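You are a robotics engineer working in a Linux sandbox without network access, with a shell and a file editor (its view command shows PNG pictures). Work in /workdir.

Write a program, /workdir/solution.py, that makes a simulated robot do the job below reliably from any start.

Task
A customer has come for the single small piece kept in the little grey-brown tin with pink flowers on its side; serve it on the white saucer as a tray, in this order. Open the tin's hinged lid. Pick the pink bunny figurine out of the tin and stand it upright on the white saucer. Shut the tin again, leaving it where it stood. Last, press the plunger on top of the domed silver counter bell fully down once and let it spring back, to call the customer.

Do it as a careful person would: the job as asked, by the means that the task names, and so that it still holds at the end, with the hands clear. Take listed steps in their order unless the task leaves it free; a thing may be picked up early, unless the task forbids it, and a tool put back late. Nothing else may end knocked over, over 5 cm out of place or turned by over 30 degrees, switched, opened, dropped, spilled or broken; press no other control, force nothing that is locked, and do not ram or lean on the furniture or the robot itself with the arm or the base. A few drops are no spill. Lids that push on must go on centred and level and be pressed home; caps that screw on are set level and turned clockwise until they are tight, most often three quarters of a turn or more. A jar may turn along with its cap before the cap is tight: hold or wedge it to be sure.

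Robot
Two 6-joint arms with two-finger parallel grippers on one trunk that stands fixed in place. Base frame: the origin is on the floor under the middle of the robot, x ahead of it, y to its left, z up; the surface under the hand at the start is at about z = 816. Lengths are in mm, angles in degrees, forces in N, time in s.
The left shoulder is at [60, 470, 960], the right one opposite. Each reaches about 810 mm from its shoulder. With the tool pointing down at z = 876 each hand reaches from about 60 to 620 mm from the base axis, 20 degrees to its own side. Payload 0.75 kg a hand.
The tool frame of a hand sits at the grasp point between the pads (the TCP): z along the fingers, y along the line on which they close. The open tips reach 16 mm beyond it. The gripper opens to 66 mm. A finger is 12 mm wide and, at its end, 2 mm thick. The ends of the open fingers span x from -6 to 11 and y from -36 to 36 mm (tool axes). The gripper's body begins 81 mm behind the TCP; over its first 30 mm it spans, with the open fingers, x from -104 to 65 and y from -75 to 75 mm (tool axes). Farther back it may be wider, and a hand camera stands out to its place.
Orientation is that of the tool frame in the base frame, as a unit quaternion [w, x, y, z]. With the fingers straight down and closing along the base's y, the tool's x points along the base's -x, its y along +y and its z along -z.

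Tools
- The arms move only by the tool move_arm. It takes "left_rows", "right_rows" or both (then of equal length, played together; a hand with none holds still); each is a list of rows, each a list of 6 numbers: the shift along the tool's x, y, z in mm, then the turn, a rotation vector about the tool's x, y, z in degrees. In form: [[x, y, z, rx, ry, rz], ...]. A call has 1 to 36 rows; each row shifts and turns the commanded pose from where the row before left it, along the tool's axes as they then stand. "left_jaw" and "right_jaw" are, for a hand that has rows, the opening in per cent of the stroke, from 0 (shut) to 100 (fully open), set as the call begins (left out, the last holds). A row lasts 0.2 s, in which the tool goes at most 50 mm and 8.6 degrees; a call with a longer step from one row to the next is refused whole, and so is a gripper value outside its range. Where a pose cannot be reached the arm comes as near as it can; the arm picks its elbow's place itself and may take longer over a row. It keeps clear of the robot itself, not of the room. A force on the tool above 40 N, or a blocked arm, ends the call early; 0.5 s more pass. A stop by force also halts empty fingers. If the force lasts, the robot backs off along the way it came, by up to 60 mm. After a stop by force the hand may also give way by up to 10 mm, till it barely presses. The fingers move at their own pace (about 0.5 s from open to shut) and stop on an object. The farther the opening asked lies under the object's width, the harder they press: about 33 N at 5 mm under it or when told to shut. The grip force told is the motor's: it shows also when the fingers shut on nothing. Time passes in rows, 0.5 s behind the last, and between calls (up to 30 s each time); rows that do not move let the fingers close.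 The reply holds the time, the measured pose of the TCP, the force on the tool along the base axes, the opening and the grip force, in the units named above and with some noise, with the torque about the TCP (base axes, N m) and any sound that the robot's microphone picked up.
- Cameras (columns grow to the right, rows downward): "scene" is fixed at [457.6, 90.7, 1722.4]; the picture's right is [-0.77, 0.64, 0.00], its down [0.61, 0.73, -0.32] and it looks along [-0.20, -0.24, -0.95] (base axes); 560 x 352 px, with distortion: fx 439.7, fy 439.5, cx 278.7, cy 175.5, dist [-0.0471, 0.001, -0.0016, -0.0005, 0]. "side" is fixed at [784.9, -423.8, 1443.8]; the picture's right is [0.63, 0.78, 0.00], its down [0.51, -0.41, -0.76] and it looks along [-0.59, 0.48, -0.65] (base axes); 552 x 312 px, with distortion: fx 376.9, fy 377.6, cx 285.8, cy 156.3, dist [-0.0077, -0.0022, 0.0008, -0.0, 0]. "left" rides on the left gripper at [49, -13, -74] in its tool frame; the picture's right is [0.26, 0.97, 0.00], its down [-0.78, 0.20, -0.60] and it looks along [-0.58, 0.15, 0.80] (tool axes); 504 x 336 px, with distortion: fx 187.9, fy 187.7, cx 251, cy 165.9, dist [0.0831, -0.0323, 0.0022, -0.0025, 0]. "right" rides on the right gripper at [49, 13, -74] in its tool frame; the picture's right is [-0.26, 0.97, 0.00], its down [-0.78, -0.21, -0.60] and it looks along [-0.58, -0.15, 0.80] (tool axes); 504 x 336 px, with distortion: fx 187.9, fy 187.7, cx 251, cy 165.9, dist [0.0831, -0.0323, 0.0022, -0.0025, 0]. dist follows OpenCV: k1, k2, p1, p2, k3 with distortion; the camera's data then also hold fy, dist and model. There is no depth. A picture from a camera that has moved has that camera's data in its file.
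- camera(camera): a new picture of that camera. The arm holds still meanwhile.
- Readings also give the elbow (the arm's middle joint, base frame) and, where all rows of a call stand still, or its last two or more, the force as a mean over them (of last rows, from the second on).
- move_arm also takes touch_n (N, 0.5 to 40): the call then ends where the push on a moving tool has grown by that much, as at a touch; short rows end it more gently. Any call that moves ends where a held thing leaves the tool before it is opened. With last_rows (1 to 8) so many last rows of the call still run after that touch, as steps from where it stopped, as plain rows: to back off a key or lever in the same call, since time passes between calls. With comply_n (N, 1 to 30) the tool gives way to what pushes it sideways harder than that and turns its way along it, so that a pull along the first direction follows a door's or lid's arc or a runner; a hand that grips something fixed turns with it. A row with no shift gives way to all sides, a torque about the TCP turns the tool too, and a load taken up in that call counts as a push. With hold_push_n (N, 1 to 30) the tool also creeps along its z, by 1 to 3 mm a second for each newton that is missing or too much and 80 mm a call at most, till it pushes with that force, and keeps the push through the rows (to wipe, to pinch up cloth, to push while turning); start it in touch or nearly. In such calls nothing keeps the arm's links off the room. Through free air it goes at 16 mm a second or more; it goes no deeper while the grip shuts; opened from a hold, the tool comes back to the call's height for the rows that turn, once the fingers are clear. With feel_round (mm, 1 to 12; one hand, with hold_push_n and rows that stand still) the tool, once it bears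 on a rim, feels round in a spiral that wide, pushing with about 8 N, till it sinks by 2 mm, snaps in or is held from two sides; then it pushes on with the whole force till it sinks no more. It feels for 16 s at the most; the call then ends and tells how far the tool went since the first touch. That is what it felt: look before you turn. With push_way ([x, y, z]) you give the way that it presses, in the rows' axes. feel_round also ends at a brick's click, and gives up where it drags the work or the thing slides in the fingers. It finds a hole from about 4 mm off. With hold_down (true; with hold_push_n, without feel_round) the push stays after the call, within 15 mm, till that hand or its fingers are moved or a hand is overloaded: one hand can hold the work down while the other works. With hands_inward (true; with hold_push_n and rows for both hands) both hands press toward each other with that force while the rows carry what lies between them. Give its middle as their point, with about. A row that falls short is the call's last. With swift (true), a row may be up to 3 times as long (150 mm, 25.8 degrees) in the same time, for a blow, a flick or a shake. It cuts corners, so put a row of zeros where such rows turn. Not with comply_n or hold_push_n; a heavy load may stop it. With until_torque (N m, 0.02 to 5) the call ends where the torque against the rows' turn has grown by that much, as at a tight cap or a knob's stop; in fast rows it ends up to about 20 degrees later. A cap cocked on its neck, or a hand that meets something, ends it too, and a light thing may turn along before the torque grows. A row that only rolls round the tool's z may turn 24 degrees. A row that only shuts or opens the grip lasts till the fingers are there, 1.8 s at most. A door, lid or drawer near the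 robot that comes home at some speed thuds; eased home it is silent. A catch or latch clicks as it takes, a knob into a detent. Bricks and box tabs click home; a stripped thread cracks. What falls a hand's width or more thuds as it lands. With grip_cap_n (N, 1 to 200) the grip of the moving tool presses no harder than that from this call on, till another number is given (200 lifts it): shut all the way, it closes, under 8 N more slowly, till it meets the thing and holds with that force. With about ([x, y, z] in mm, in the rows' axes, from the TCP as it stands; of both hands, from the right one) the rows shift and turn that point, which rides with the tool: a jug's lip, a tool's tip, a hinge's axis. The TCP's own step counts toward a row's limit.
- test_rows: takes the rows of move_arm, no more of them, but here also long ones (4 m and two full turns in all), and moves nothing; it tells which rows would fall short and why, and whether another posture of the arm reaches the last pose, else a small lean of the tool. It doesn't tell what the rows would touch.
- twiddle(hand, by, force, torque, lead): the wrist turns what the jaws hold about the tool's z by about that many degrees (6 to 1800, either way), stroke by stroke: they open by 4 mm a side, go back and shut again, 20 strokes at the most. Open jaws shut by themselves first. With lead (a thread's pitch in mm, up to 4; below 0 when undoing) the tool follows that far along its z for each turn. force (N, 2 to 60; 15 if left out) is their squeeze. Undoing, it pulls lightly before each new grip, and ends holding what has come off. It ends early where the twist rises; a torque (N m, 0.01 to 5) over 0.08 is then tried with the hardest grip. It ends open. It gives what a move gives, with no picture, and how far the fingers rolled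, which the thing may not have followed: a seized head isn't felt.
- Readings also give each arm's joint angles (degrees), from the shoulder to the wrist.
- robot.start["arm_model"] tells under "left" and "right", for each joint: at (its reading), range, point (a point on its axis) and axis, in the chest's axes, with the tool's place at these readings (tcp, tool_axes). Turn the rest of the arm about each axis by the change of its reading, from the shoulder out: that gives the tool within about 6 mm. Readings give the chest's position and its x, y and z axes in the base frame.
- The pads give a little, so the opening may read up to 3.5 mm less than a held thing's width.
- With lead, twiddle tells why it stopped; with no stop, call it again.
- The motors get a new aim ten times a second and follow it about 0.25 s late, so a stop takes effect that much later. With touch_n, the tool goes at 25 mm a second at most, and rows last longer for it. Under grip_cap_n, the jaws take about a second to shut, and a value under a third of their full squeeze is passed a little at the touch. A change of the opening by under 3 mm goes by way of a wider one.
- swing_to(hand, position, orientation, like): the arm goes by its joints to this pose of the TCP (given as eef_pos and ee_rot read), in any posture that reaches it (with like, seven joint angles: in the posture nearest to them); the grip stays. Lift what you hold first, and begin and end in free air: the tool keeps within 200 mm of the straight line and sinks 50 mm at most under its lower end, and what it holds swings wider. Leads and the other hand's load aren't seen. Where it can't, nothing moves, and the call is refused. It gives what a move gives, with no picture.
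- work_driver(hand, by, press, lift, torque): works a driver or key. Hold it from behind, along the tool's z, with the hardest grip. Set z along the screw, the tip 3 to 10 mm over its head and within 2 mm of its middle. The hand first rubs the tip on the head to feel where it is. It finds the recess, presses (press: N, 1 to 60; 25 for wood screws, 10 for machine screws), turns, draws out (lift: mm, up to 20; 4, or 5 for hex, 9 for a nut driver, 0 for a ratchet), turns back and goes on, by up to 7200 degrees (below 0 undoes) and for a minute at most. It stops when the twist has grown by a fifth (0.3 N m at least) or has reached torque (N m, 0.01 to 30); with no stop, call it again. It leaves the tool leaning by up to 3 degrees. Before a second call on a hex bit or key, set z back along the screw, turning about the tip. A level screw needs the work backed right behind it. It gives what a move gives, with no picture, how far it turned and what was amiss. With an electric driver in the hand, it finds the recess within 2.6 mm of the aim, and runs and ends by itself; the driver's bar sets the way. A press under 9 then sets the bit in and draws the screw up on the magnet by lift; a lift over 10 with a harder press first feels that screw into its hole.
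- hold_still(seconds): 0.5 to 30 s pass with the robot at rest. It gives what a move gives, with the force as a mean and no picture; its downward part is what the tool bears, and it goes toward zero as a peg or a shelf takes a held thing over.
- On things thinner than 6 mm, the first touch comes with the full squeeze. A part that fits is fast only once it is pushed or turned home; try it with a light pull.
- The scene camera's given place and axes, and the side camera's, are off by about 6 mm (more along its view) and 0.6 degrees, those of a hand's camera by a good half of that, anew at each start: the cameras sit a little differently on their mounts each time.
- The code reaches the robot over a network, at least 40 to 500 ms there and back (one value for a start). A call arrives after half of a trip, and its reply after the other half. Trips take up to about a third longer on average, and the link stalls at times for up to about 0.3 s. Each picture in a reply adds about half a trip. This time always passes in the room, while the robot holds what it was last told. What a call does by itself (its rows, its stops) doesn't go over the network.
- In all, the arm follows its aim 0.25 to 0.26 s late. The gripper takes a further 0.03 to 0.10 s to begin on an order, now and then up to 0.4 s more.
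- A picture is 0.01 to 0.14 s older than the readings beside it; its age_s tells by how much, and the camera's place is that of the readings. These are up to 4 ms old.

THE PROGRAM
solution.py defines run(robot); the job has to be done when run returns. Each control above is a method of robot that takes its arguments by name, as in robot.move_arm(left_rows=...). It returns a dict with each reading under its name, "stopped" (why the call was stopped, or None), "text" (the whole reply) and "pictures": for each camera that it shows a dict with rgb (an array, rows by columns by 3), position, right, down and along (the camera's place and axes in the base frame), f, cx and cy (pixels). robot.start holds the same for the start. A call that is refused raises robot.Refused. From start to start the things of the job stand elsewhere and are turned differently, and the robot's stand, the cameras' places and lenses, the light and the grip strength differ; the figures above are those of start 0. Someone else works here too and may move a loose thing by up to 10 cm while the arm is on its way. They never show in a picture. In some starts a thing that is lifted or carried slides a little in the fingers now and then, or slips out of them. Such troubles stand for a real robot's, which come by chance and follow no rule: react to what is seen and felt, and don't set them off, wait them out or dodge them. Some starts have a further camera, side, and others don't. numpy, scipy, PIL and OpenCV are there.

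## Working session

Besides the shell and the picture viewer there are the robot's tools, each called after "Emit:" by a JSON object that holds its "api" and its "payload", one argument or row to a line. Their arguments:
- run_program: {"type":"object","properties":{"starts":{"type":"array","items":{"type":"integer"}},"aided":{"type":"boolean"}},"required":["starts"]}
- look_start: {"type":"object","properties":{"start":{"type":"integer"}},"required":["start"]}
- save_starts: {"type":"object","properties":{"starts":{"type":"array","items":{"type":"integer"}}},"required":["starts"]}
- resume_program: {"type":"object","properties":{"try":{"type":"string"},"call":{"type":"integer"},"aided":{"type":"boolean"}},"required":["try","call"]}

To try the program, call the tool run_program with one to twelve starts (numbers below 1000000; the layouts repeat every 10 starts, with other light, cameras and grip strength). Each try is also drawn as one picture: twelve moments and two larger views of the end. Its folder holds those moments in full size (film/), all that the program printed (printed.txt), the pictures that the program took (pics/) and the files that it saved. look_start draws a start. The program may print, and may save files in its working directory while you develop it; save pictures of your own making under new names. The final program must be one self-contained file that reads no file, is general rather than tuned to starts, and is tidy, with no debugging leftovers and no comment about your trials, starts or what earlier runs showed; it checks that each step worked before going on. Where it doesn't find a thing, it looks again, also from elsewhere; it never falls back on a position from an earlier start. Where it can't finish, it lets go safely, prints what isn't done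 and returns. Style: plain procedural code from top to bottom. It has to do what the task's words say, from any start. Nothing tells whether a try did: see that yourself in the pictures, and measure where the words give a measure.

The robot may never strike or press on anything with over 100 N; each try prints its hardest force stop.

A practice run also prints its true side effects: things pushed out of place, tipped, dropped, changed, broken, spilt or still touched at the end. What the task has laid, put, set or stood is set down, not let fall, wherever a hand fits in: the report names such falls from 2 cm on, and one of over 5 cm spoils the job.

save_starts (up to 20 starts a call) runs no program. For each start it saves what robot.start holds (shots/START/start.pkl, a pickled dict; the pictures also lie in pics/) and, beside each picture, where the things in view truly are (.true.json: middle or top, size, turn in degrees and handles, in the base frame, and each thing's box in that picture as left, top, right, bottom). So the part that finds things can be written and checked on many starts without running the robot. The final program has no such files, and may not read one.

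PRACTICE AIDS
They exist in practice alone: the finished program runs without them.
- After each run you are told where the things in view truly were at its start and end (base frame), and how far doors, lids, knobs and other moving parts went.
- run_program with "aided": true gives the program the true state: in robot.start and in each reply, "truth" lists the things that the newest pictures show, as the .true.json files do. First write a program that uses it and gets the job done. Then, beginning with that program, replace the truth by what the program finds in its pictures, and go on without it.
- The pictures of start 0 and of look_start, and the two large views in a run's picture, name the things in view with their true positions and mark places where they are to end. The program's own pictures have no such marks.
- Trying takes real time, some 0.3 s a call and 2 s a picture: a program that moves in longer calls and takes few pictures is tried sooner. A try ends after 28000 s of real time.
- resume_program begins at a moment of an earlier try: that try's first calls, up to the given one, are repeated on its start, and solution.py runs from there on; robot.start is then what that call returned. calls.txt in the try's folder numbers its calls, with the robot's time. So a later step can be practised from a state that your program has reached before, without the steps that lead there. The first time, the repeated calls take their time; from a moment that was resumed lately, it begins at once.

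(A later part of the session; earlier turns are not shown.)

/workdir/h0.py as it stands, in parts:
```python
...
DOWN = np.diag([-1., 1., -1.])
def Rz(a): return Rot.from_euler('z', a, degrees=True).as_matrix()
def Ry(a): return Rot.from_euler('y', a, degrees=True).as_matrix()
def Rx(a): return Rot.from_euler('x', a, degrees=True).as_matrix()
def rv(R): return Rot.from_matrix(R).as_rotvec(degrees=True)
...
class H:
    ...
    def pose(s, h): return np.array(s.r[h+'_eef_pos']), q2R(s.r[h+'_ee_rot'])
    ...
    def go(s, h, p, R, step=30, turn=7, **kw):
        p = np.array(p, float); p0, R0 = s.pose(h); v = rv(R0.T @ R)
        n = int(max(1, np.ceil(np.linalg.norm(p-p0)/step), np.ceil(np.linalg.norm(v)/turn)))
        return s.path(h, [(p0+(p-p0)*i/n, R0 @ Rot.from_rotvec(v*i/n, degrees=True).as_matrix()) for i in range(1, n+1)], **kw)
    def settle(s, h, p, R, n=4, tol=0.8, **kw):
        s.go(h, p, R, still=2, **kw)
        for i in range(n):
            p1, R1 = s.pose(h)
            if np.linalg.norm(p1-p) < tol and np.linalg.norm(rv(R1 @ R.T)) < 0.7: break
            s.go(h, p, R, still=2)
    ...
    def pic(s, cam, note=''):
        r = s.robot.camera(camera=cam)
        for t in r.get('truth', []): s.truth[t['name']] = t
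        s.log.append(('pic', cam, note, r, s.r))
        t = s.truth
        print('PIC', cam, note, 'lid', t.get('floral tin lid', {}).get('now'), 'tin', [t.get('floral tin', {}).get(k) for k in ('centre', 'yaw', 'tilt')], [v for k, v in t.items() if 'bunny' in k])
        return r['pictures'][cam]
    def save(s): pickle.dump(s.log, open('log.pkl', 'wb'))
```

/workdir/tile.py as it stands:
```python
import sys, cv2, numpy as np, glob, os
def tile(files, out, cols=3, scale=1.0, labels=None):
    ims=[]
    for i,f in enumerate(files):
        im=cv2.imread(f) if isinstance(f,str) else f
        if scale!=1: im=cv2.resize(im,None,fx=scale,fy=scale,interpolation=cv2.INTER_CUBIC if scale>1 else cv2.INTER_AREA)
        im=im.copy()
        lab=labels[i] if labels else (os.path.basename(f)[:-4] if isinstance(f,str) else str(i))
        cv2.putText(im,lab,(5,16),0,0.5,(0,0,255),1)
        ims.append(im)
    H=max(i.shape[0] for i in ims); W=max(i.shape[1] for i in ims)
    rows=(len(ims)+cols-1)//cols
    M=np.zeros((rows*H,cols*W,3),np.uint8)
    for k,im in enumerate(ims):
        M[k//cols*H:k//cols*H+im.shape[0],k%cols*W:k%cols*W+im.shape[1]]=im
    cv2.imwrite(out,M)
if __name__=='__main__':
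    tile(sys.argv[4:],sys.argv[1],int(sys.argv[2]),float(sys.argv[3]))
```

View /workdir/viz/a.png

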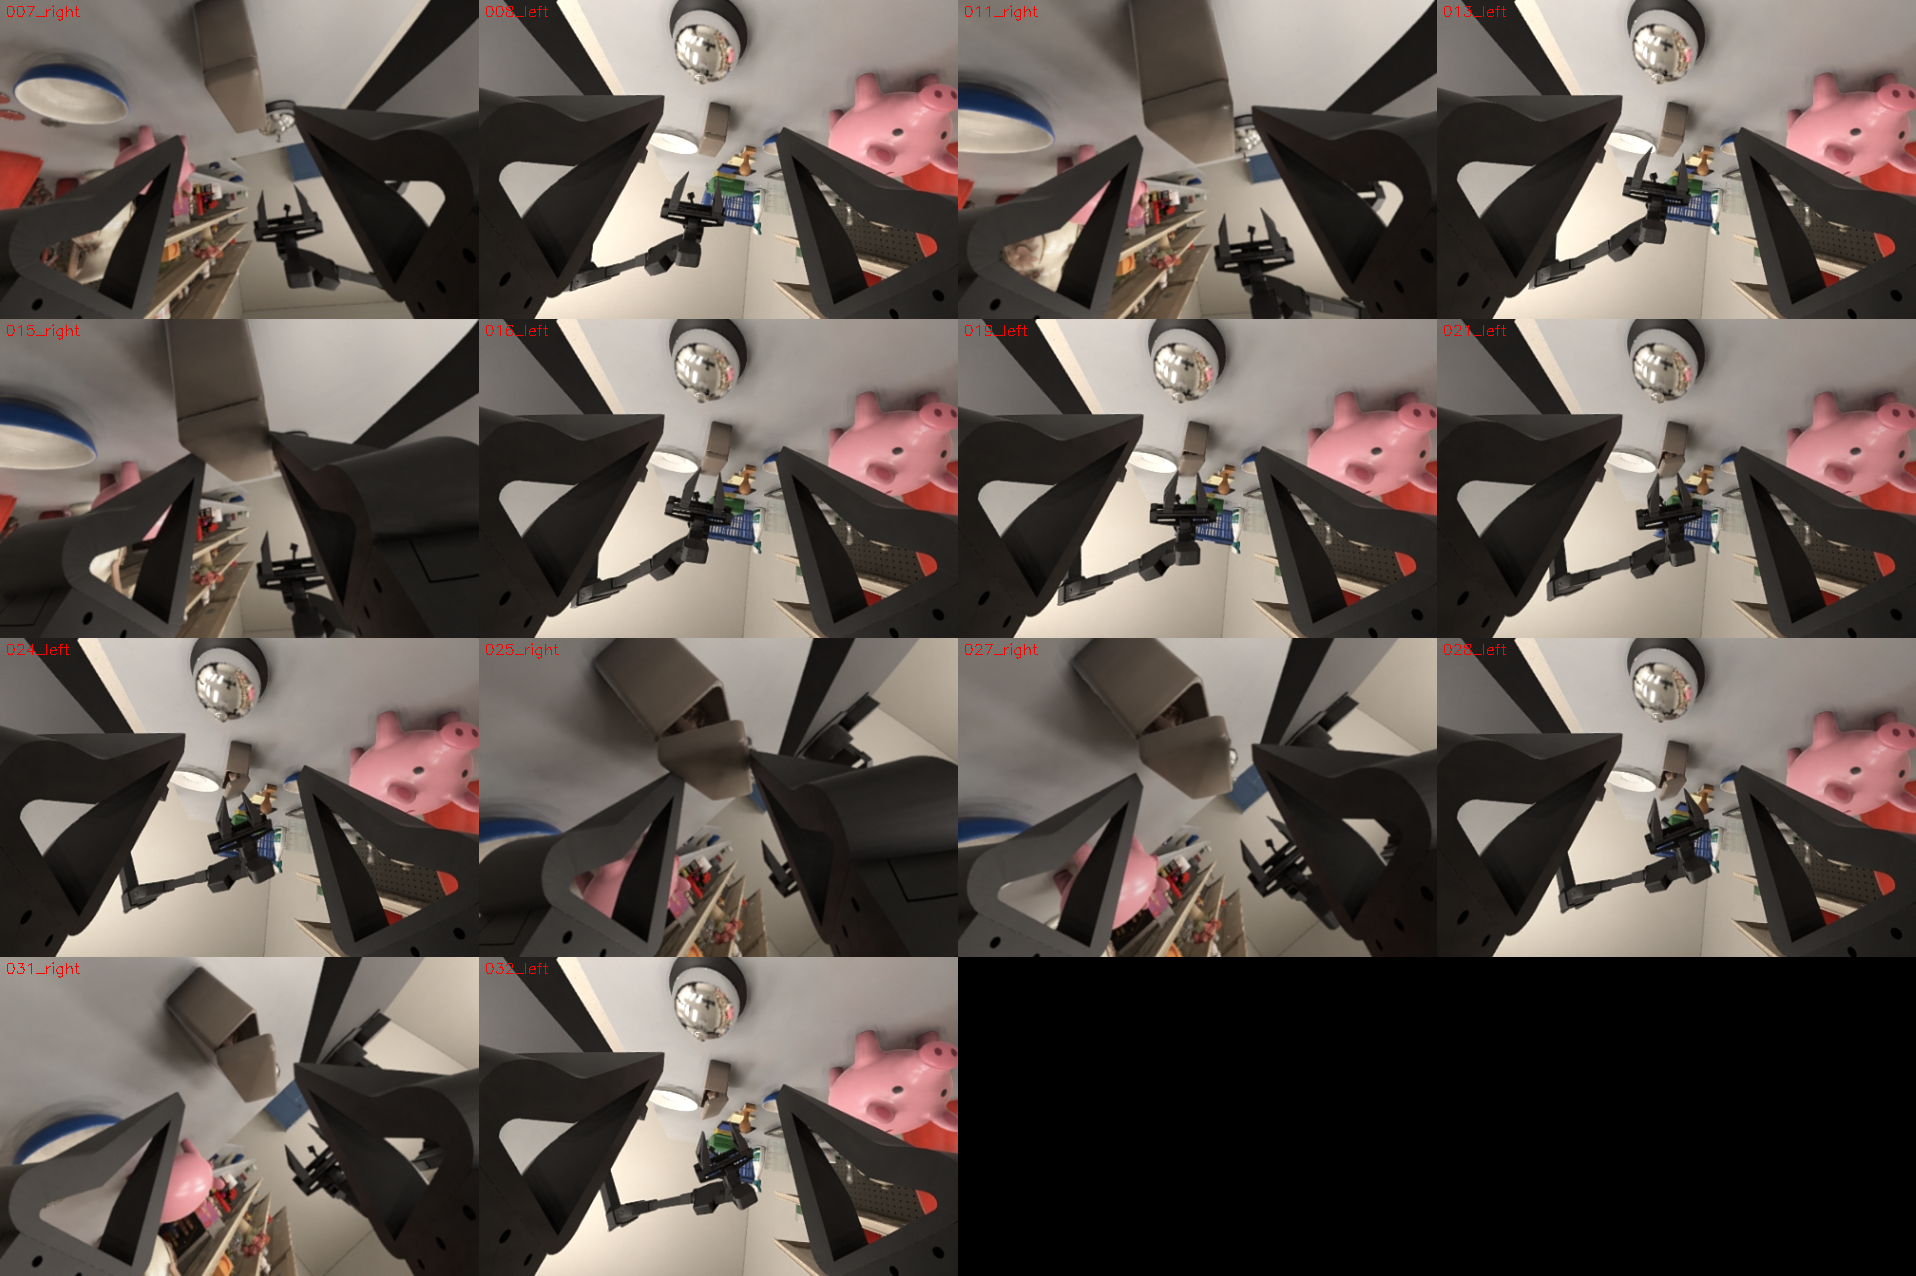

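```bash
cd /workdir; cat h0.py > solution.py; cat >> solution.py <<'E'

def run(robot):
    h = H(robot)
    h.go('left', [330, 300, 1050], DOWN)
    R = Rx(25) @ Ry(-15) @ DOWN
    h.settle('right', [419, -70, 950], R)
    base = h.pose('right')[0]; cmd = np.zeros(3)
    def step(d, n=1, still=0, **kw):
        nonlocal cmd
        Rn = h.pose('right')[1]
        rows = [list(R.T @ np.array(d, float)/n) + [0, 0, 0]]*n + [[0]*6]*still
        t0 = h.r['time']
        h.r = robot.move_arm(right_rows=rows, **kw); cmd = cmd + d
        print('step', d, n, still, 'dt %.1f' % (h.r['time']-t0), 'cmd', cmd, 'err', h.pose('right')[0]-base-cmd, rv(h.pose('right')[1] @ R.T), h.r['right_ft_force'], h.r['stopped'] or '')
    def hold(t):
        h.r = robot.hold_still(seconds=t)
        print('   hold', t, 'err', h.pose('right')[0]-base-cmd, rv(h.pose('right')[1] @ R.T), h.r['right_ft_force'])
    for d in ([0,0,60], [0,0,-60]):
        step(d, 2); hold(.5); hold(.5); hold(2); step([0,0,0]); step([0,0,0], 1, 3)
    for d in ([0,0,60], [0,0,-60]):
        step(d, 12); hold(.5); hold(2)
    for d in ([0,0,60], [0,0,-60]):
        step(d, 2, 2); hold(.5); hold(2)
    for d in ([0,0,60], [0,0,-60]):
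        step(d, 2, 6); hold(.5)
    for ax in (2, 0, 1):
        for sg in (1, -1):
            for i in range(5):
                d = [0, 0, 0]; d[ax] = sg*(1 if i < 3 else 3); step(d)
    for ax in (2, 0):
        for sg in (1, -1):
            for i in range(4):
                d = [0, 0, 0]; d[ax] = sg*2; step(d, 1, 2)
E
```

```text
(no output)
```

Emit:
{"api": "run_program", "payload": {
  "starts": [0],
  "aided": true
}}

```text
start 0: the program ran to its end; ended at 117 s after 77 calls; force stops 0; side effects: none; picture: runs/004_start0/film.png
truly, at the start (base frame, mm): floral tin lid middle [420.0, -50.0, 884.0], turned to -0.0 degrees (shut 0.0, open 100.0); saucer middle [326.0, -228.0, 826.0], turned 171.0 degrees; bell plunger middle [380.0, 120.0, 873.0], slid to -0.0 (shut 0.0, open 6.0); counter bell middle [380.0, 120.0, 839.0], turned -90.0 degrees; floral tin middle [419.0, -50.0, 846.0], turned -90.0 degrees; rubber price stamp middle [540.0, -190.0, 855.0], turned -90.0 degrees; pad of price tickets middle [555.0, -300.0, 821.0], turned -90.0 degrees; ink pad middle [544.0, -445.0, 823.0], turned -90.0 degrees; tag drawer middle [397.0, 42.0, 706.0], slid to 0.0 (shut 0.0, open 340.0); piggy bank middle [618.0, 104.0, 874.0], turned -70.0 degrees; dip dish middle [580.0, -70.0, 831.0], turned -90.0 degrees; ball of wrapping paper middle [680.0, -184.0, 830.0]; ink pad lid middle [616.0, -445.0, 819.0], turned to 180.0 degrees (shut 0.0, open 180.0)
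truly, at the end (base frame, mm): floral tin lid middle [420.0, -50.0, 884.0], turned to -0.0 degrees (shut 0.0, open 100.0); saucer middle [326.0, -228.0, 826.0], turned 171.0 degrees; bell plunger middle [380.0, 120.0, 873.0], slid to -0.0 (shut 0.0, open 6.0); floral tin middle [419.0, -50.0, 846.0], turned -90.0 degrees; rubber price stamp middle [540.0, -190.0, 855.0], turned -90.0 degrees; dip dish middle [580.0, -70.0, 831.0], turned -90.0 degrees; counter bell middle [380.0, 120.0, 839.0], turned -90.0 degrees; tag drawer middle [397.0, 42.0, 706.0], slid to 0.0 (shut 0.0, open 340.0); piggy bank middle [618.0, 104.0, 874.0], turned -70.0 degrees; coin middle [672.0, -85.0, 817.0], turned 50.0 degrees; pad of price tickets middle [555.0, -300.0, 821.0], turned -90.0 degrees; coin middle [685.0, -20.0, 817.0], turned -90.0 degrees; ball of wrapping paper middle [680.0, -184.0, 830.0]; coin middle [700.0, -55.0, 817.0], turned -20.0 degrees; ink pad middle [544.0, -445.0, 823.0], turned -90.0 degrees; ink pad lid middle [616.0, -445.0, 819.0], turned to 180.0 degrees (shut 0.0, open 180.0)
truly, parts that move: floral tin lid turns from 0 (shut) to 100 (open) degrees: -0 at the start, -0 to -0 on the way, -0 at the end; bell plunger slides from 0 (shut) to 6 (open) mm: -0 at the start, -0 to -0 on the way, -0 at the end; tag drawer slides from 0 (shut) to 340 (open) mm: 0 at the start, 0 to 0 on the way, 0 at the end; ink pad lid turns from 0 (shut) to 180 (open) degrees: 180 at the start, 180 to 180 on the way, 180 at the end
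.1 cmd [0. 2. 0.] err [-0.5  1.3 -8.1] [-0.41  0.73  0.14] [-1.1, -2.8, -1.6] 
step [0, 1, 0] 1 0 dt 1.1 cmd [0. 3. 0.] err [-0.5  0.4 -7.9] [-0.41  0.73  0.14] [-1.6, -3.6, -1.8] 
step [0, 3, 0] 1 0 dt 1.1 cmd [0. 6. 0.] err [-0.7  0.  -5.4] [-0.08  0.5   0.13] [-7.0, -9.4, -3.5] 
step [0, 3, 0] 1 0 dt 1.0 cmd [0. 9. 0.] err [-0.4  0.1 -1.9] [0.16 0.15 0.08] [-8.6, -11.4, -3.4] 
step [0, -1, 0] 1 0 dt 1.1 cmd [0. 8. 0.] err [-0.4  1.3 -1.7] [0.16 0.15 0.08] [-5.6, -6.1, -1.7] 
step [0, -1, 0] 1 0 dt 1.1 cmd [0. 7. 0.] err [-0.4  2.3 -1.7] [0.16 0.15 0.08] [-1.9, -2.5, 1.1] 
step [0, -1, 0] 1 0 dt 1.1 cmd [0. 6. 0.] err [-0.4  3.3 -1.8] [0.16 0.15 0.08] [-2.3, -1.8, 0.4] 
step [0, -3, 0] 1 0 dt 1.0 cmd [0. 3. 0.] err [-0.4  4.6 -3.9] [-0.08  0.24  0.19] [6.5, 6.7, 3.0] 
step [0, -3, 0] 1 0 dt 1.1 cmd [0. 0. 0.] err [-0.6  3.6 -7.9] [-0.45  0.72  0.25] [9.1, 10.2, 1.9] 
step [0, 0, 2] 1 2 dt 1.5 cmd [0. 0. 2.] err [ -0.7   3.4 -10.1] [-0.41  0.73  0.14] [4.1, 5.3, -0.7] 
step [0, 0, 2] 1 2 dt 1.5 cmd [0. 0. 4.] err [ -0.9   3.1 -12. ] [-0.44  0.84  0.28] [2.7, 2.0, -4.1] 
step [0, 0, 2] 1 2 dt 1.5 cmd [0. 0. 6.] err [ -1.3   2.7 -13.8] [-0.66  0.95  0.27] [-3.3, -3.6, -6.7] 
step [0, 0, 2] 1 2 dt 1.4 cmd [0. 0. 8.] err [ -1.8   2.8 -14.7] [-0.79  1.08  0.28] [-3.2, -2.8, -6.2] 
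step [0, 0, -2] 1 2 dt 1.6 cmd [0. 0. 6.] err [ -1.4   3.1 -12.2] [-0.66  0.95  0.27] [7.3, 5.9, -0.1] 
step [0, 0, -2] 1 2 dt 1.4 cmd [0. 0. 4.] err [-0.6  3.3 -9.6] [-0.44  0.84  0.28] [5.7, 6.5, 2.3] 
step [0, 0, -2] 1 2 dt 1.5 cmd [0. 0. 2.] err [-0.3  3.4 -7.8] [-0.41  0.73  0.14] [6.8, 6.7, 1.0] 
step [0, 0, -2] 1 2 dt 1.5 cmd [0. 0. 0.] err [ 0.1  3.7 -6. ] [-0.21  0.48  0.23] [6.8, 7.4, 2.8] 
step [2, 0, 0] 1 2 dt 1.5 cmd [2. 0. 0.] err [-1.8  3.6 -6. ] [-0.21  0.48  0.23] [-2.3, -1.7, -1.6] 
step [2, 0, 0] 1 2 dt 1.5 cmd [4. 0. 0.] err [-2.7  2.6 -6. ] [-0.19  0.51  0.12] [-6.7, -6.8, -2.6] 
step [2, 0, 0] 1 2 dt 1.5 cmd [6. 0. 0.] err [-2.   2.7 -2.9] [0.03 0.24 0.2 ] [-10.4, -8.6, -3.4] 
step [2, 0, 0] 1 2 dt 1.5 cmd [8. 0. 0.] err [-1.9  3.1 -0.5] [0.4  0.02 0.09] [-11.1, -10.3, -2.7] 
step [-2, 0, 0] 1 2 dt 1.4 cmd [6. 0. 0.] err [ 0.2  3.2 -0.4] [0.4  0.02 0.09] [-2.7, -4.8, 0.8] 
step [-2, 0, 0] 1 2 dt 1.5 cmd [4. 0. 0.] err [ 1.5  3.8 -0.6] [0.4  0.13 0.11] [3.3, 2.6, 2.9] 
step [-2, 0, 0] 1 2 dt 1.5 cmd [2. 0. 0.] err [ 1.4  3.2 -3.2] [0.05 0.37 0.12] [6.7, 5.1, 3.6] 
step [-2, 0, 0] 1 2 dt 1.5 cmd [0. 0. 0.] err [ 1.2  3.5 -5.3] [-0.08  0.5   0.13] [6.9, 6.0, 3.3]
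```

```bash
cd /workdir; cut -c1-170 runs/004_start0/printed.txt
```

```text
2.5 left at [ 330.1  299.9 1046.4] err [ 0.1 -0.1 -3.6] [0.23 0.92 0.  ] F [11.0, -7.9, 6.9] gap 66.2 0.1  
5.6 right at [420.1 -72.4 952.6] err [ 1.1 -2.4  2.6] [-0.3  -0.17 -0.05] F [-6.4, -7.4, 1.4] gap 65.8 0.1  
7.1 right at [418.8 -70.6 949.8] err [-0.2 -0.6 -0.2] [-0.14  0.32 -0.16] F [-5.0, -5.2, 2.5] gap 65.8 0.0  
step [0, 0, 60] 2 0 dt 1.2 cmd [ 0.  0. 60.] err [  1.    2.  -22.5] [-1.3   1.65 -0.13] [1.4, -0.3, -7.2] 
   hold 0.5 err [  0.8   2.  -21.3] [-1.32  1.63 -0.02] [2.1, -0.1, -9.1]
   hold 0.5 err [  0.9   2.3 -20.6] [-1.32  1.52 -0.04] [2.2, 1.6, -7.0]
   hold 2 err [  1.1   2.5 -19.1] [-1.08  1.39 -0.04] [3.4, 2.1, -4.9]
step [0, 0, 0] 1 0 dt 1.1 cmd [ 0.  0. 60.] err [  1.1   2.6 -18.7] [-1.08  1.39 -0.04] [3.7, 3.7, -5.1] 
step [0, 0, 0] 1 3 dt 1.7 cmd [ 0.  0. 60.] err [  0.9   2.7 -18.2] [-1.08  1.39 -0.04] [3.9, 2.7, -5.1] 
step [0, 0, -60] 2 0 dt 1.2 cmd [0. 0. 0.] err [1.7 2.7 3.3] [ 0.33 -0.02 -0.29] [2.4, 1.7, 6.4] 
   hold 0.5 err [1.6 2.7 2.4] [ 0.33 -0.02 -0.29] [1.7, 0.4, 6.3]
   hold 0.5 err [1.4 2.6 1.9] [ 0.33 -0.02 -0.29] [0.8, 0.3, 5.3]
   hold 2 err [1.1 2.8 1.2] [ 0.19  0.   -0.3 ] [-1.3, -0.4, 4.2]
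step [0, 0, 0] 1 0 dt 1.0 cmd [0. 0. 0.] err [1.  2.7 0.9] [ 0.19  0.   -0.3 ] [-0.2, 0.4, 4.0] 
step [0, 0, 0] 1 3 dt 1.7 cmd [0. 0. 0.] err [1.  2.6 0.4] [ 0.2   0.11 -0.27] [-0.8, -0.1, 3.9] 
step [0, 0, 60] 12 0 dt 3.3 cmd [ 0.  0. 60.] err [  0.    2.1 -21.2] [-1.3   1.65 -0.13] [0.5, 1.3, -8.7] 
   hold 0.5 err [ -0.1   2.3 -20.4] [-1.32  1.63 -0.02] [1.2, 0.5, -6.9]
   hold 2 err [ -0.1   2.6 -19. ] [-1.21  1.52 -0.03] [3.4, 2.1, -6.2]
step [0, 0, -60] 12 0 dt 3.3 cmd [0. 0. 0.] err [-0.3  2.8  4.2] [ 0.52 -0.18 -0.06] [2.8, 2.3, 6.8] 
   hold 0.5 err [-0.5  2.7  3.7] [ 0.52 -0.18 -0.06] [1.1, 1.2, 6.6]
   hold 2 err [-0.7  2.4  2.4] [ 0.41 -0.07 -0.05] [-0.2, 1.1, 5.4]
step [0, 0, 60] 2 2 dt 1.7 cmd [ 0.  0. 60.] err [ -2.    2.1 -19.4] [-1.14  1.55  0.34] [0.3, -0.2, -8.1] 
   hold 0.5 err [ -1.9   2.2 -18.8] [-1.14  1.44  0.32] [1.8, 0.1, -7.1]
   hold 2 err [ -1.8   2.3 -17.2] [-0.99  1.33  0.19] [2.3, 3.0, -6.2]
step [0, 0, -60] 2 2 dt 1.6 cmd [0. 0. 0.] err [-0.4  3.   3.4] [ 0.41 -0.07 -0.05] [1.2, 2.1, 5.6] 
   hold 0.5 err [-0.5  2.9  2.6] [ 0.41 -0.07 -0.05] [-1.2, -0.3, 5.3]
   hold 2 err [-0.6  2.9  1.8] [0.29 0.02 0.07] [-1.5, -1.5, 3.8]
step [0, 0, 60] 2 6 dt 2.5 cmd [ 0.  0. 60.] err [ -0.4   4.  -19.6] [-1.12  1.42  0.31] [0.3, 0.8, -7.7] 
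   hold 0.5 err [ -0.6   3.9 -18.9] [-1.01  1.31  0.3 ] [2.0, 2.0, -6.8]
step [0, 0, -60] 2 6 dt 2.5 cmd [0. 0. 0.] err [-0.7  3.3  2.3] [ 0.4  -0.09  0.06] [0.8, 1.6, 6.3] 
   hold 0.5 err [-0.8  3.1  1.9] [ 0.4  -0.09  0.06] [1.2, 1.3, 5.3]
step [0, 0, 1] 1 0 dt 1.1 cmd [0. 0. 1.] err [-0.5  3.3  0.5] [ 0.4  -0.09  0.06] [-3.4, -2.0, 2.8] 
step [0, 0, 1] 1 0 dt 1.1 cmd [0. 0. 2.] err [-0.5  3.3 -0.6] [ 0.4  -0.09  0.06] [-4.9, -4.8, 0.2] 
step [0, 0, 1] 1 0 dt 1.0 cmd [0. 0. 3.] err [-0.7  3.1 -1.9] [ 0.38 -0.01  0.2 ] [-6.6, -5.9, -1.2] 
step [0, 0, 3] 1 0 dt 1.1 cmd [0. 0. 6.] err [-1.6  2.2 -5.5] [0.03 0.24 0.2 ] [-7.9, -8.2, -2.6] 
step [0, 0, 3] 1 0 dt 1.1 cmd [0. 0. 9.] err [-2.1  1.8 -8. ] [-0.21  0.48  0.23] [-6.9, -7.7, -5.6] 
step [0, 0, -1] 1 0 dt 1.1 cmd [0. 0. 8.] err [-2.   2.3 -6.1] [-0.1   0.48  0.24] [-8.0, -8.7, -3.8] 
step [0, 0, -1] 1 0 dt 1.1 cmd [0. 0. 7.] err [-1.9  2.5 -4.9] [-0.1   0.48  0.24] [-2.0, -3.4, -0.6] 
step [0, 0, -1] 1 0 dt 1.0 cmd [0. 0. 6.] err [-1.8  2.6 -3.8] [-0.1   0.37  0.22] [-6.3, -7.6, -0.6] 
step [0, 0, -3] 1 0 dt 1.1 cmd [0. 0. 3.] err [-0.6  3.2  0. ] [0.14 0.12 0.19] [1.7, 1.3, 3.5] 
step [0, 0, -3] 1 0 dt 1.1 cmd [0. 0. 0.] err [-0.2  3.7  2.7] [ 0.38 -0.12  0.17] [2.2, 2.8, 5.8] 
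step [1, 0, 0] 1 0 dt 1.1 cmd [1. 0. 0.] err [-1.6  3.6  1.8] [ 0.38 -0.12  0.17] [-3.3, -0.8, 2.9] 
step [1, 0, 0] 1 0 dt 1.0 cmd [2. 0. 0.] err [-1.7  3.   0.2] [0.25 0.01 0.18] [-7.2, -5.0, 1.9] 
step [1, 0, 0] 1 0 dt 1.1 cmd [3. 0. 0.] err [-2.   3.  -0.7] [0.27 0.15 0.1 ] [-12.4, -10.0, -2.1] 
step [3, 0, 0] 1 0 dt 1.1 cmd [6. 0. 0.] err [-2.2  3.1 -0.5] [0.29 0.02 0.07] [-12.0, -10.0, -2.4] 
step [3, 0, 0] 1 0 dt 1.1 cmd [9. 0. 0.] err [-2.5  3.4 -0.5] [0.29 0.02 0.07] [-12.1, -10.4, -2.4] 
step [-1, 0, 0] 1 0 dt 1.1 cmd [8. 0. 0.] err [-1.3  3.5 -0.4] [0.29 0.02 0.07] [-11.4, -9.8, -1.6] 
step [-1, 0, 0] 1 0 dt 1.1 cmd [7. 0. 0.] err [-0.2  3.5 -0.4] [0.29 0.02 0.07] [-3.7, -3.8, -0.2] 
step [-1, 0, 0] 1 0 dt 1.0 cmd [6. 0. 0.] err [ 0.7  3.5 -0.5] [0.29 0.02 0.07] [2.2, 2.5, 2.7] 
step [-3, 0, 0] 1 0 dt 1.1 cmd [3. 0. 0.] err [ 1.3  2.4 -4. ] [-0.06  0.38  0.1 ] [6.7, 5.8, 4.1] 
step [-3, 0, 0] 1 0 dt 1.1 cmd [0. 0. 0.] err [ 0.3  2.5 -8.3] [-0.43  0.86  0.16] [9.4, 8.9, 3.4] 
step [0, 1, 0] 1 0 dt 1.1 cmd [0. 1. 0.] err [ 0.2  1.5 -8.3] [-0.43  0.86  0.16] [2.8, 0.7, -0.7] 
step [0, 1, 0] 1 0 dt 1.1 cmd [0. 2. 0.] err [-0.5  1.3 -8.1] [-0.41  0.73  0.14] [-1.1, -2.8, -1.6] 
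step [0, 1, 0] 1 0 dt 1.1 cmd [0. 3. 0.] err [-0.5  0.4 -7.9] [-0.41  0.73  0.14] [-1.6, -3.6, -1.8] 
step [0, 3, 0] 1 0 dt 1.1 cmd [0. 6. 0.] err [-0.7  0.  -5.4] [-0.08  0.5   0.13] [-7.0, -9.4, -3.5] 
step [0, 3, 0] 1 0 dt 1.0 cmd [0. 9. 0.] err [-0.4  0.1 -1.9] [0.16 0.15 0.08] [-8.6, -11.4, -3.4] 
step [0, -1, 0] 1 0 dt 1.1 cmd [0. 8. 0.] err [-0.4  1.3 -1.7] [0.16 0.15 0.08] [-5.6, -6.1, -1.7] 
step [0, -1, 0] 1 0 dt 1.1 cmd [0. 7. 0.] err [-0.4  2.3 -1.7] [0.16 0.15 0.08] [-1.9, -2.5, 1.1] 
step [0, -1, 0] 1 0 dt 1.1 cmd [0. 6. 0.] err [-0.4  3.3 -1.8] [0.16 0.15 0.08] [-2.3, -1.8, 0.4] 
step [0, -3, 0] 1 0 dt 1.0 cmd [0. 3. 0.] err [-0.4  4.6 -3.9] [-0.08  0.24  0.19] [6.5, 6.7, 3.0] 
step [0, -3, 0] 1 0 dt 1.1 cmd [0. 0. 0.] err [-0.6  3.6 -7.9] [-0.45  0.72  0.25] [9.1, 10.2, 1.9] 
step [0, 0, 2] 1 2 dt 1.5 cmd [0. 0. 2.] err [ -0.7   3.4 -10.1] [-0.41  0.73  0.14] [4.1, 5.3, -0.7] 
step [0, 0, 2] 1 2 dt 1.5 cmd [0. 0. 4.] err [ -0.9   3.1 -12. ] [-0.44  0.84  0.28] [2.7, 2.0, -4.1] 
step [0, 0, 2] 1 2 dt 1.5 cmd [0. 0. 6.] err [ -1.3   2.7 -13.8] [-0.66  0.95  0.27] [-3.3, -3.6, -6.7] 
step [0, 0, 2] 1 2 dt 1.4 cmd [0. 0. 8.] err [ -1.8   2.8 -14.7] [-0.79  1.08  0.28] [-3.2, -2.8, -6.2] 
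step [0, 0, -2] 1 2 dt 1.6 cmd [0. 0. 6.] err [ -1.4   3.1 -12.2] [-0.66  0.95  0.27] [7.3, 5.9, -0.1] 
step [0, 0, -2] 1 2 dt 1.4 cmd [0. 0. 4.] err [-0.6  3.3 -9.6] [-0.44  0.84  0.28] [5.7, 6.5, 2.3] 
step [0, 0, -2] 1 2 dt 1.5 cmd [0. 0. 2.] err [-0.3  3.4 -7.8] [-0.41  0.73  0.14] [6.8, 6.7, 1.0] 
step [0, 0, -2] 1 2 dt 1.5 cmd [0. 0. 0.] err [ 0.1  3.7 -6. ] [-0.21  0.48  0.23] [6.8, 7.4, 2.8] 
step [2, 0, 0] 1 2 dt 1.5 cmd [2. 0. 0.] err [-1.8  3.6 -6. ] [-0.21  0.48  0.23] [-2.3, -1.7, -1.6] 
step [2, 0, 0] 1 2 dt 1.5 cmd [4. 0. 0.] err [-2.7  2.6 -6. ] [-0.19  0.51  0.12] [-6.7, -6.8, -2.6] 
step [2, 0, 0] 1 2 dt 1.5 cmd [6. 0. 0.] err [-2.   2.7 -2.9] [0.03 0.24 0.2 ] [-10.4, -8.6, -3.4] 
step [2, 0, 0] 1 2 dt 1.5 cmd [8. 0. 0.] err [-1.9  3.1 -0.5] [0.4  0.02 0.09] [-11.1, -10.3, -2.7] 
step [-2, 0, 0] 1 2 dt 1.4 cmd [6. 0. 0.] err [ 0.2  3.2 -0.4] [0.4  0.02 0.09] [-2.7, -4.8, 0.8] 
step [-2, 0, 0] 1 2 dt 1.5 cmd [4. 0. 0.] err [ 1.5  3.8 -0.6] [0.4  0.13 0.11] [3.3, 2.6, 2.9] 
step [-2, 0, 0] 1 2 dt 1.5 cmd [2. 0. 0.] err [ 1.4  3.2 -3.2] [0.05 0.37 0.12] [6.7, 5.1, 3.6] 
step [-2, 0, 0] 1 2 dt 1.5 cmd [0. 0. 0.] err [ 1.2  3.5 -5.3] [-0.08  0.5   0.13] [6.9, 6.0, 3.3] 
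```

```bash
cd /workdir; tail -4 runs/003_start0/calls.txt; cat h0.py > solution.py; cat >> solution.py <<'E'

def run(robot):
    h = H(robot)
    p, R = h.pose('right')
    h.go('right', p + [-40, 0, 60], R)
    R = Ry(-45) @ DOWN
    h.go('right', [350, -50, 960], R, jaw=70)
    piv = np.array([441, -50, 876.])
    def tcp(a, back=0):
        e = piv + Ry(a) @ [-40, 0, 0]
        return e - R @ [-6, 0, 8] + R[:, 0]*back
    h.settle('right', tcp(30, 8) - 30*R[:, 2], R)
    h.pic('right')
    h.settle('right', tcp(30, 6), R, step=8)
    h.pic('right'); h.pic('left')
    for a in (45, 60, 75, 88, 96):
        h.settle('right', tcp(a), R, step=3, tol=1.5)
        h.pic('right')
    p, R = h.pose('right')
    h.go('right', p + [-40, 0, 40], R, jaw=100)
    h.go('left', [400, 200, 1050], Rx(-35) @ Rz(-90) @ DOWN)
    for p, R in [([419, -50, 930], DOWN), ([440, -50, 935], DOWN), ([419, -50, 895], DOWN), ([405, -50, 910], Ry(-20) @ DOWN), ([419, -50, 940], DOWN), ([419, -65, 940], Rz(90) @ DOWN)]:
        h.settle('right', p, R, tol=2)
        h.pic('right')
    h.pic('side'); h.pic('scene')
    h.save()
E
```

```text
23 34.5 s camera
24 36.2 s move_arm
25 36.6 s camera
26 37.2 s camera
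```

Emit:
{"api": "resume_program", "payload": {
  "try": "003_start0",
  "call": 24,
  "aided": true
}}

```text
start 0: the program ran to its end; ended at 138 s after 72 calls; force stops 0; side effects: floral tin tipped; pink bunny tipped; floral tin was pushed out of place; picture: runs/005_start0/film.png
truly, at the start (base frame, mm): floral tin lid middle [420.0, -50.0, 884.0], turned to -0.0 degrees (shut 0.0, open 100.0); saucer middle [326.0, -228.0, 826.0], turned 171.0 degrees; bell plunger middle [380.0, 120.0, 873.0], slid to -0.0 (shut 0.0, open 6.0); counter bell middle [380.0, 120.0, 839.0], turned -90.0 degrees; floral tin middle [419.0, -50.0, 846.0], turned -90.0 degrees; rubber price stamp middle [540.0, -190.0, 855.0], turned -90.0 degrees; pad of price tickets middle [555.0, -300.0, 821.0], turned -90.0 degrees; ink pad middle [544.0, -445.0, 823.0], turned -90.0 degrees; tag drawer middle [397.0, 42.0, 706.0], slid to 0.0 (shut 0.0, open 340.0); piggy bank middle [618.0, 104.0, 874.0], turned -70.0 degrees; dip dish middle [580.0, -70.0, 831.0], turned -90.0 degrees; ball of wrapping paper middle [680.0, -184.0, 830.0]; ink pad lid middle [616.0, -445.0, 819.0], turned to 180.0 degrees (shut 0.0, open 180.0)
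truly, at the end (base frame, mm): floral tin lid middle [524.0, -53.0, 836.0], turned to 11.9 degrees (shut 0.0, open 100.0); pink bunny figurine middle [485.0, -58.0, 834.0], turned -93.0 degrees; saucer middle [326.0, -228.0, 826.0], turned 171.0 degrees; bell plunger middle [380.0, 120.0, 873.0], slid to -0.0 (shut 0.0, open 6.0); floral tin middle [482.0, -52.0, 837.0], turned -91.0 degrees; dip dish middle [580.0, -70.0, 831.0], turned -90.0 degrees; rubber price stamp middle [540.0, -190.0, 855.0], turned -90.0 degrees; counter bell middle [380.0, 120.0, 839.0], turned -90.0 degrees; tag drawer middle [397.0, 42.0, 706.0], slid to 0.0 (shut 0.0, open 340.0); piggy bank middle [618.0, 104.0, 874.0], turned -70.0 degrees; coin middle [672.0, -85.0, 817.0], turned 50.0 degrees; coin middle [685.0, -20.0, 817.0], turned -90.0 degrees; pad of price tickets middle [555.0, -300.0, 821.0], turned -90.0 degrees; coin middle [700.0, -55.0, 817.0], turned -20.0 degrees; ball of wrapping paper middle [680.0, -184.0, 830.0]; ink pad middle [544.0, -445.0, 823.0], turned -90.0 degrees
truly, parts that move: floral tin lid turns from 0 (shut) to 100 (open) degrees: -0 at the start, -0 to 91.9 on the way, 11.9 at the end; bell plunger slides from 0 (shut) to 6 (open) mm: -0 at the start, -0 to -0 on the way, -0 at the end; tag drawer slides from 0 (shut) to 340 (open) mm: 0 at the start, 0 to 0 on the way, 0 at the end; ink pad lid turns from 0 (shut) to 180 (open) degrees: 180 at the start, 180 to 180 on the way, 180 at the end
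ne', 'centre': [485.0, -58.0, 834.0], 'size': [35.0, 32.0, 55.0], 'yaw': -93.0, 'tilt': 96, 'foot_top_z': [810.0, 858.0]}]
115.7 right at [405.5 -49.8 913.7] err [0.5 0.2 3.7] [ 0.52 -0.04  0.33] F [13.5, 18.1, -0.8] gap 66.0 0.1  
117.2 right at [405.1 -49.7 914. ] err [0.1 0.3 4. ] [ 0.62 -0.28 -0.24] F [3.9, 4.4, -3.3] gap 66.0 0.0  
118.6 right at [405.  -50.8 914.8] err [ 0.  -0.8  4.8] [-0.   -0.51 -0.  ] F [-5.6, -8.5, -4.1] gap 66.0 0.0  
120.1 right at [405.1 -48.8 916.2] err [0.1 1.2 6.2] [ 0.49 -0.39 -0.15] F [-8.4, -14.0, -2.4] gap 66.0 0.0  
121.6 right at [405.1 -48.7 915.1] err [0.1 1.3 5.1] [ 0.3  -0.39  0.29] F [-2.3, -3.2, 3.3] gap 66.0 0.0  
PIC right  lid 11.9 tin [[482.0, -52.0, 837.0], -91.0, 88] [{'name': 'pink bunny figurine', 'centre': [485.0, -58.0, 834.0], 'size': [35.0, 32.0, 55.0], 'yaw': -93.0, 'tilt': 96, 'foot_top_z': [810.0, 858.0]}]
124.0 right at [418.2 -50.8 936.4] err [-0.8 -0.8 -3.6] [ 0.23  0.11 -0.11] F [-17.4, -19.8, -5.9] gap 66.0 0.2  
125.5 right at [419.1 -49.6 940.9] err [0.1 0.4 0.9] [-0.11  0.46 -0.11] F [-18.7, -21.3, -6.1] gap 66.0 0.1  
PIC right  lid 11.9 tin [[482.0, -52.0, 837.0], -91.0, 88] [{'name': 'pink bunny figurine', 'centre': [485.0, -58.0, 834.0], 'size': [35.0, 32.0, 55.0], 'yaw': -93.0, 'tilt': 96, 'foot_top_z': [810.0, 858.0]}]
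129.9 right at [419.  -64.6 920. ] err [  0.    0.4 -20. ] [-1.7   1.38 -0.16] F [19.8, 22.6, 1.8] gap 66.0 0.0  
131.4 right at [418.8 -66.9 942. ] err [-0.2 -1.9  2. ] [ 0.32 -0.32  0.49] F [11.9, 13.4, 0.1] gap 66.0 0.0  
132.9 right at [420.  -66.  947.2] err [ 1.  -1.   7.2] [ 0.57 -0.57  0.16] F [-8.0, -7.9, -5.6] gap 66.0 0.1  
134.3 right at [419.9 -65.6 949.8] err [ 0.9 -0.6  9.8] [ 0.57 -0.57 -0.32] F [-16.1, -18.1, -6.1] gap 66.0 0.2  
135.9 right at [419.1 -64.  945.8] err [0.1 1.  5.8] [ 0.49 -0.49 -0.16] F [2.1, 0.7, 5.1] gap 66.0 0.1  
PIC right  lid 11.9 tin [[482.0, -52.0, 837.0], -91.0, 88] [{'name': 'pink bunny figurine', 'centre': [485.0, -58.0, 834.0], 'size': [35.0, 32.0, 55.0], 'yaw': -93.0, 'tilt': 96, 'foot_top_z': [810.0, 858.0]}]
PIC side  lid 11.9 tin [[482.0, -52.0, 837.0], -91.0, 88] [{'name': 'pink bunny figurine', 'centre': [485.0, -58.0, 834.0], 'size': [35.0, 32.0, 55.0], 'yaw': -93.0, 'tilt': 96, 'foot_top_z': [810.0, 858.0]}]
PIC scene  lid 11.9 tin [[482.0, -52.0, 837.0], -91.0, 88] [{'name': 'pink bunny figurine', 'centre': [485.0, -58.0, 834.0], 'size': [35.0, 32.0, 55.0], 'yaw': -93.0, 'tilt': 96, 'foot_top_z': [810.0, 858.0]}]
```

```bash
cd /workdir; cut -c1-130 runs/005_start0/printed.txt | head -42; ls runs/005_start0/pics/*.png | tail -n 16 | head -12 | xargs python3 tile.py viz/a.png 4 0.95
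```

```text
36.6 right at [ 417.7 -120.2  984.4] err [ 3.3 -1.5  4.5] [ 0.17 -0.93 -0.12] F [17.1, 8.0, -0.8] gap 65.8 0.1  
40.3 right at [346.5 -52.1 973.4] err [-3.5 -2.1 13.4] [ 0.53 -0.8   0.22] F [-4.6, -13.9, -1.2] gap 45.9 0.0  
42.2 right at [369.  -47.5 915.7] err [-0.59  2.5   2.73] [-0.26 -0.28  0.02] F [-3.0, -4.4, 3.0] gap 45.9 0.1  
43.6 right at [370.3 -48.5 913.1] err [0.71 1.5  0.13] [ 0.15 -0.03 -0.06] F [0.4, 5.1, 5.1] gap 45.9 0.0  
45.1 right at [369.9 -50.6 910. ] err [ 0.31 -0.6  -2.97] [-0.11 -0.03 -0.04] F [-0.5, 4.0, 2.2] gap 45.9 0.1  
46.6 right at [370.  -50.7 909.8] err [ 0.41 -0.7  -3.17] [-0.11 -0.03 -0.04] F [-0.4, 0.0, -0.3] gap 45.9 0.1  
48.1 right at [369.5 -51.7 909.6] err [-0.09 -1.7  -3.37] [-0.42  0.23 -0.18] F [0.3, -3.6, -3.3] gap 45.9 0.1  
PIC right  lid 29.5 tin [[420.0, -50.0, 846.0], -90.0, 0] [{'name': 'pink bunny figurine', 'centre': [420.0, -50.0, 847.0], 'size'
50.8 right at [390.7 -49.5 901.3] err [-1.52  0.5   8.13] [ 0.51  0.18 -0.04] F [-6.7, -12.4, 2.3] gap 45.9 0.1  
52.2 right at [393.4 -48.3 895.3] err [1.18 1.7  2.13] [ 0.19 -0.28  0.45] F [-4.4, -6.5, 4.0] gap 45.9 0.1  
53.7 right at [393.3 -48.8 893.1] err [ 1.08  1.2  -0.07] [ 0.02 -0.28  0.26] F [-2.2, -5.4, 2.7] gap 45.9 0.1  
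55.2 right at [392.8 -49.7 892.3] err [ 0.58  0.3  -0.87] [ 0.04 -0.03 -0.11] F [0.2, -3.0, 2.1] gap 45.9 0.3  
56.6 right at [392.6 -50.  892.1] err [ 0.38  0.   -1.07] [-0.06 -0.03 -0.15] F [2.8, 2.7, 2.1] gap 45.9 0.1  
PIC right  lid 29.4 tin [[420.0, -50.0, 846.0], -90.0, 0] [{'name': 'pink bunny figurine', 'centre': [420.0, -50.0, 847.0], 'size'
PIC left  lid 29.4 tin [[420.0, -50.0, 846.0], -90.0, 0] [{'name': 'pink bunny figurine', 'centre': [420.0, -50.0, 847.0], 'size':
60.3 right at [399.4 -52.9 896.1] err [-3.42 -2.9  -9.6 ] [-1.04  0.44 -0.18] F [-2.7, -7.0, -3.0] gap 45.9 0.1  
61.8 right at [402.3 -52.6 898.5] err [-0.52 -2.6  -7.2 ] [-0.89  0.44 -0.25] F [0.1, 1.2, -4.7] gap 45.9 0.0  
63.2 right at [403.2 -50.5 901.4] err [ 0.38 -0.5  -4.3 ] [-0.41  0.33  0.08] F [-0.8, -0.1, -7.5] gap 45.9 0.1  
64.7 right at [404.1 -48.8 907.9] err [1.28 1.2  2.2 ] [ 0.21 -0.03  0.09] F [3.3, 5.3, -6.3] gap 45.9 0.0  
66.2 right at [404.6 -48.9 908.4] err [1.78 1.1  2.7 ] [ 0.51 -0.18 -0.04] F [7.8, 16.1, -2.8] gap 45.9 0.0  
PIC right  lid 41.1 tin [[423.0, -51.0, 846.0], -91.0, 0] [{'name': 'pink bunny figurine', 'centre': [423.0, -51.0, 847.0], 'size'
68.6 right at [408.2 -49.8 910.8] err [-2.9   0.2  -1.26] [0.06 0.33 0.15] F [-0.6, -1.3, -7.3] gap 45.9 0.1  
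70.0 right at [410.5 -50.6 913.3] err [-0.6  -0.6   1.24] [-0.19 -0.18  0.17] F [-1.5, 1.6, -4.7] gap 45.9 0.2  
71.5 right at [411.6 -48.9 916.5] err [0.5  1.1  4.44] [ 0.45 -0.18 -0.19] F [-3.6, -5.8, -4.4] gap 45.9 0.0  
72.9 right at [412.5 -49.4 917.2] err [1.4  0.6  5.14] [ 0.6  -0.65 -0.25] F [4.0, 11.0, 0.6] gap 45.9 0.0  
74.4 right at [411.5 -50.1 913.9] err [ 0.4  -0.1   1.84] [0.17 0.23 0.19] F [-0.5, 2.5, -0.5] gap 45.9 0.1  
PIC right  lid 57.9 tin [[423.0, -51.0, 846.0], -91.0, 0] [{'name': 'pink bunny figurine', 'centre': [423.0, -51.0, 847.0], 'size'
77.0 right at [419.  -51.1 918.7] err [-1.75 -1.1   2.65] [ 0.21 -0.03  0.09] F [-6.3, -12.1, -0.9] gap 45.9 0.1  
78.5 right at [421.1 -50.5 917.6] err [ 0.35 -0.5   1.55] [ 0.41 -0.03 -0.08] F [-7.0, -12.4, 1.7] gap 45.9 0.1  
80.0 right at [422.3 -50.2 916.2] err [ 1.55 -0.2   0.15] [-0.06 -0.18 -0.15] F [-7.0, -15.1, 0.7] gap 45.9 0.2  
81.5 right at [421.8 -49.9 916.2] err [1.05 0.1  0.15] [-0.12 -0.18 -0.3 ] F [-1.3, -1.8, 2.7] gap 45.9 0.1  
PIC right  lid 69.7 tin [[423.0, -51.0, 846.0], -91.0, 0] [{'name': 'pink bunny figurine', 'centre': [423.0, -51.0, 847.0], 'size'
84.0 right at [427.  -50.2 917.6] err [-2.7  -0.2   0.21] [-0.07  0.08  0.47] F [-7.5, -12.6, 0.6] gap 45.9 0.1  
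85.5 right at [429.4 -48.1 917.1] err [-0.3   1.9  -0.29] [ 0.02 -0.03  0.26] F [-7.7, -15.3, 0.3] gap 45.9 0.1  
87.0 right at [430.3 -49.1 917. ] err [ 0.6   0.9  -0.39] [ 0.02 -0.03  0.26] F [-2.1, -3.0, 1.3] gap 45.9 0.1  
PIC right  lid 82.6 tin [[423.0, -51.0, 846.0], -91.0, 0] [{'name': 'pink bunny figurine', 'centre': [423.0, -51.0, 847.0], 'size'
89.2 right at [435.1 -53.  916.8] err [-0.18 -3.   -0.4 ] [ 0.03 -0.03 -0.36] F [-7.9, -13.0, 0.5] gap 45.9 0.0  
90.7 right at [436.9 -48.9 917.3] err [1.62 1.1  0.1 ] [ 0.18 -0.03 -0.42] F [-8.1, -15.4, 0.6] gap 45.8 0.1  
92.2 right at [436.5 -49.  916.6] err [ 1.22  1.   -0.6 ] [-0.06  0.08 -0.15] F [0.9, 2.4, 1.6] gap 45.9 0.1  
93.7 right at [435.  -51.  911.8] err [-0.28 -1.   -5.4 ] [-0.56  0.44  0.14] F [5.0, 9.7, 1.1] gap 45.9 0.0  
95.2 right at [434.9 -51.4 911.9] err [-0.38 -1.4  -5.3 ] [-0.66  0.44  0.1 ] F [1.3, -0.7, -4.1] gap 45.9 0.0  
PIC right  lid 91.9 tin [[423.0, -51.0, 846.0], -91.0, 0] [{'name': 'pink bunny figurine', 'centre': [423.0, -51.0, 847.0], 'size'
```

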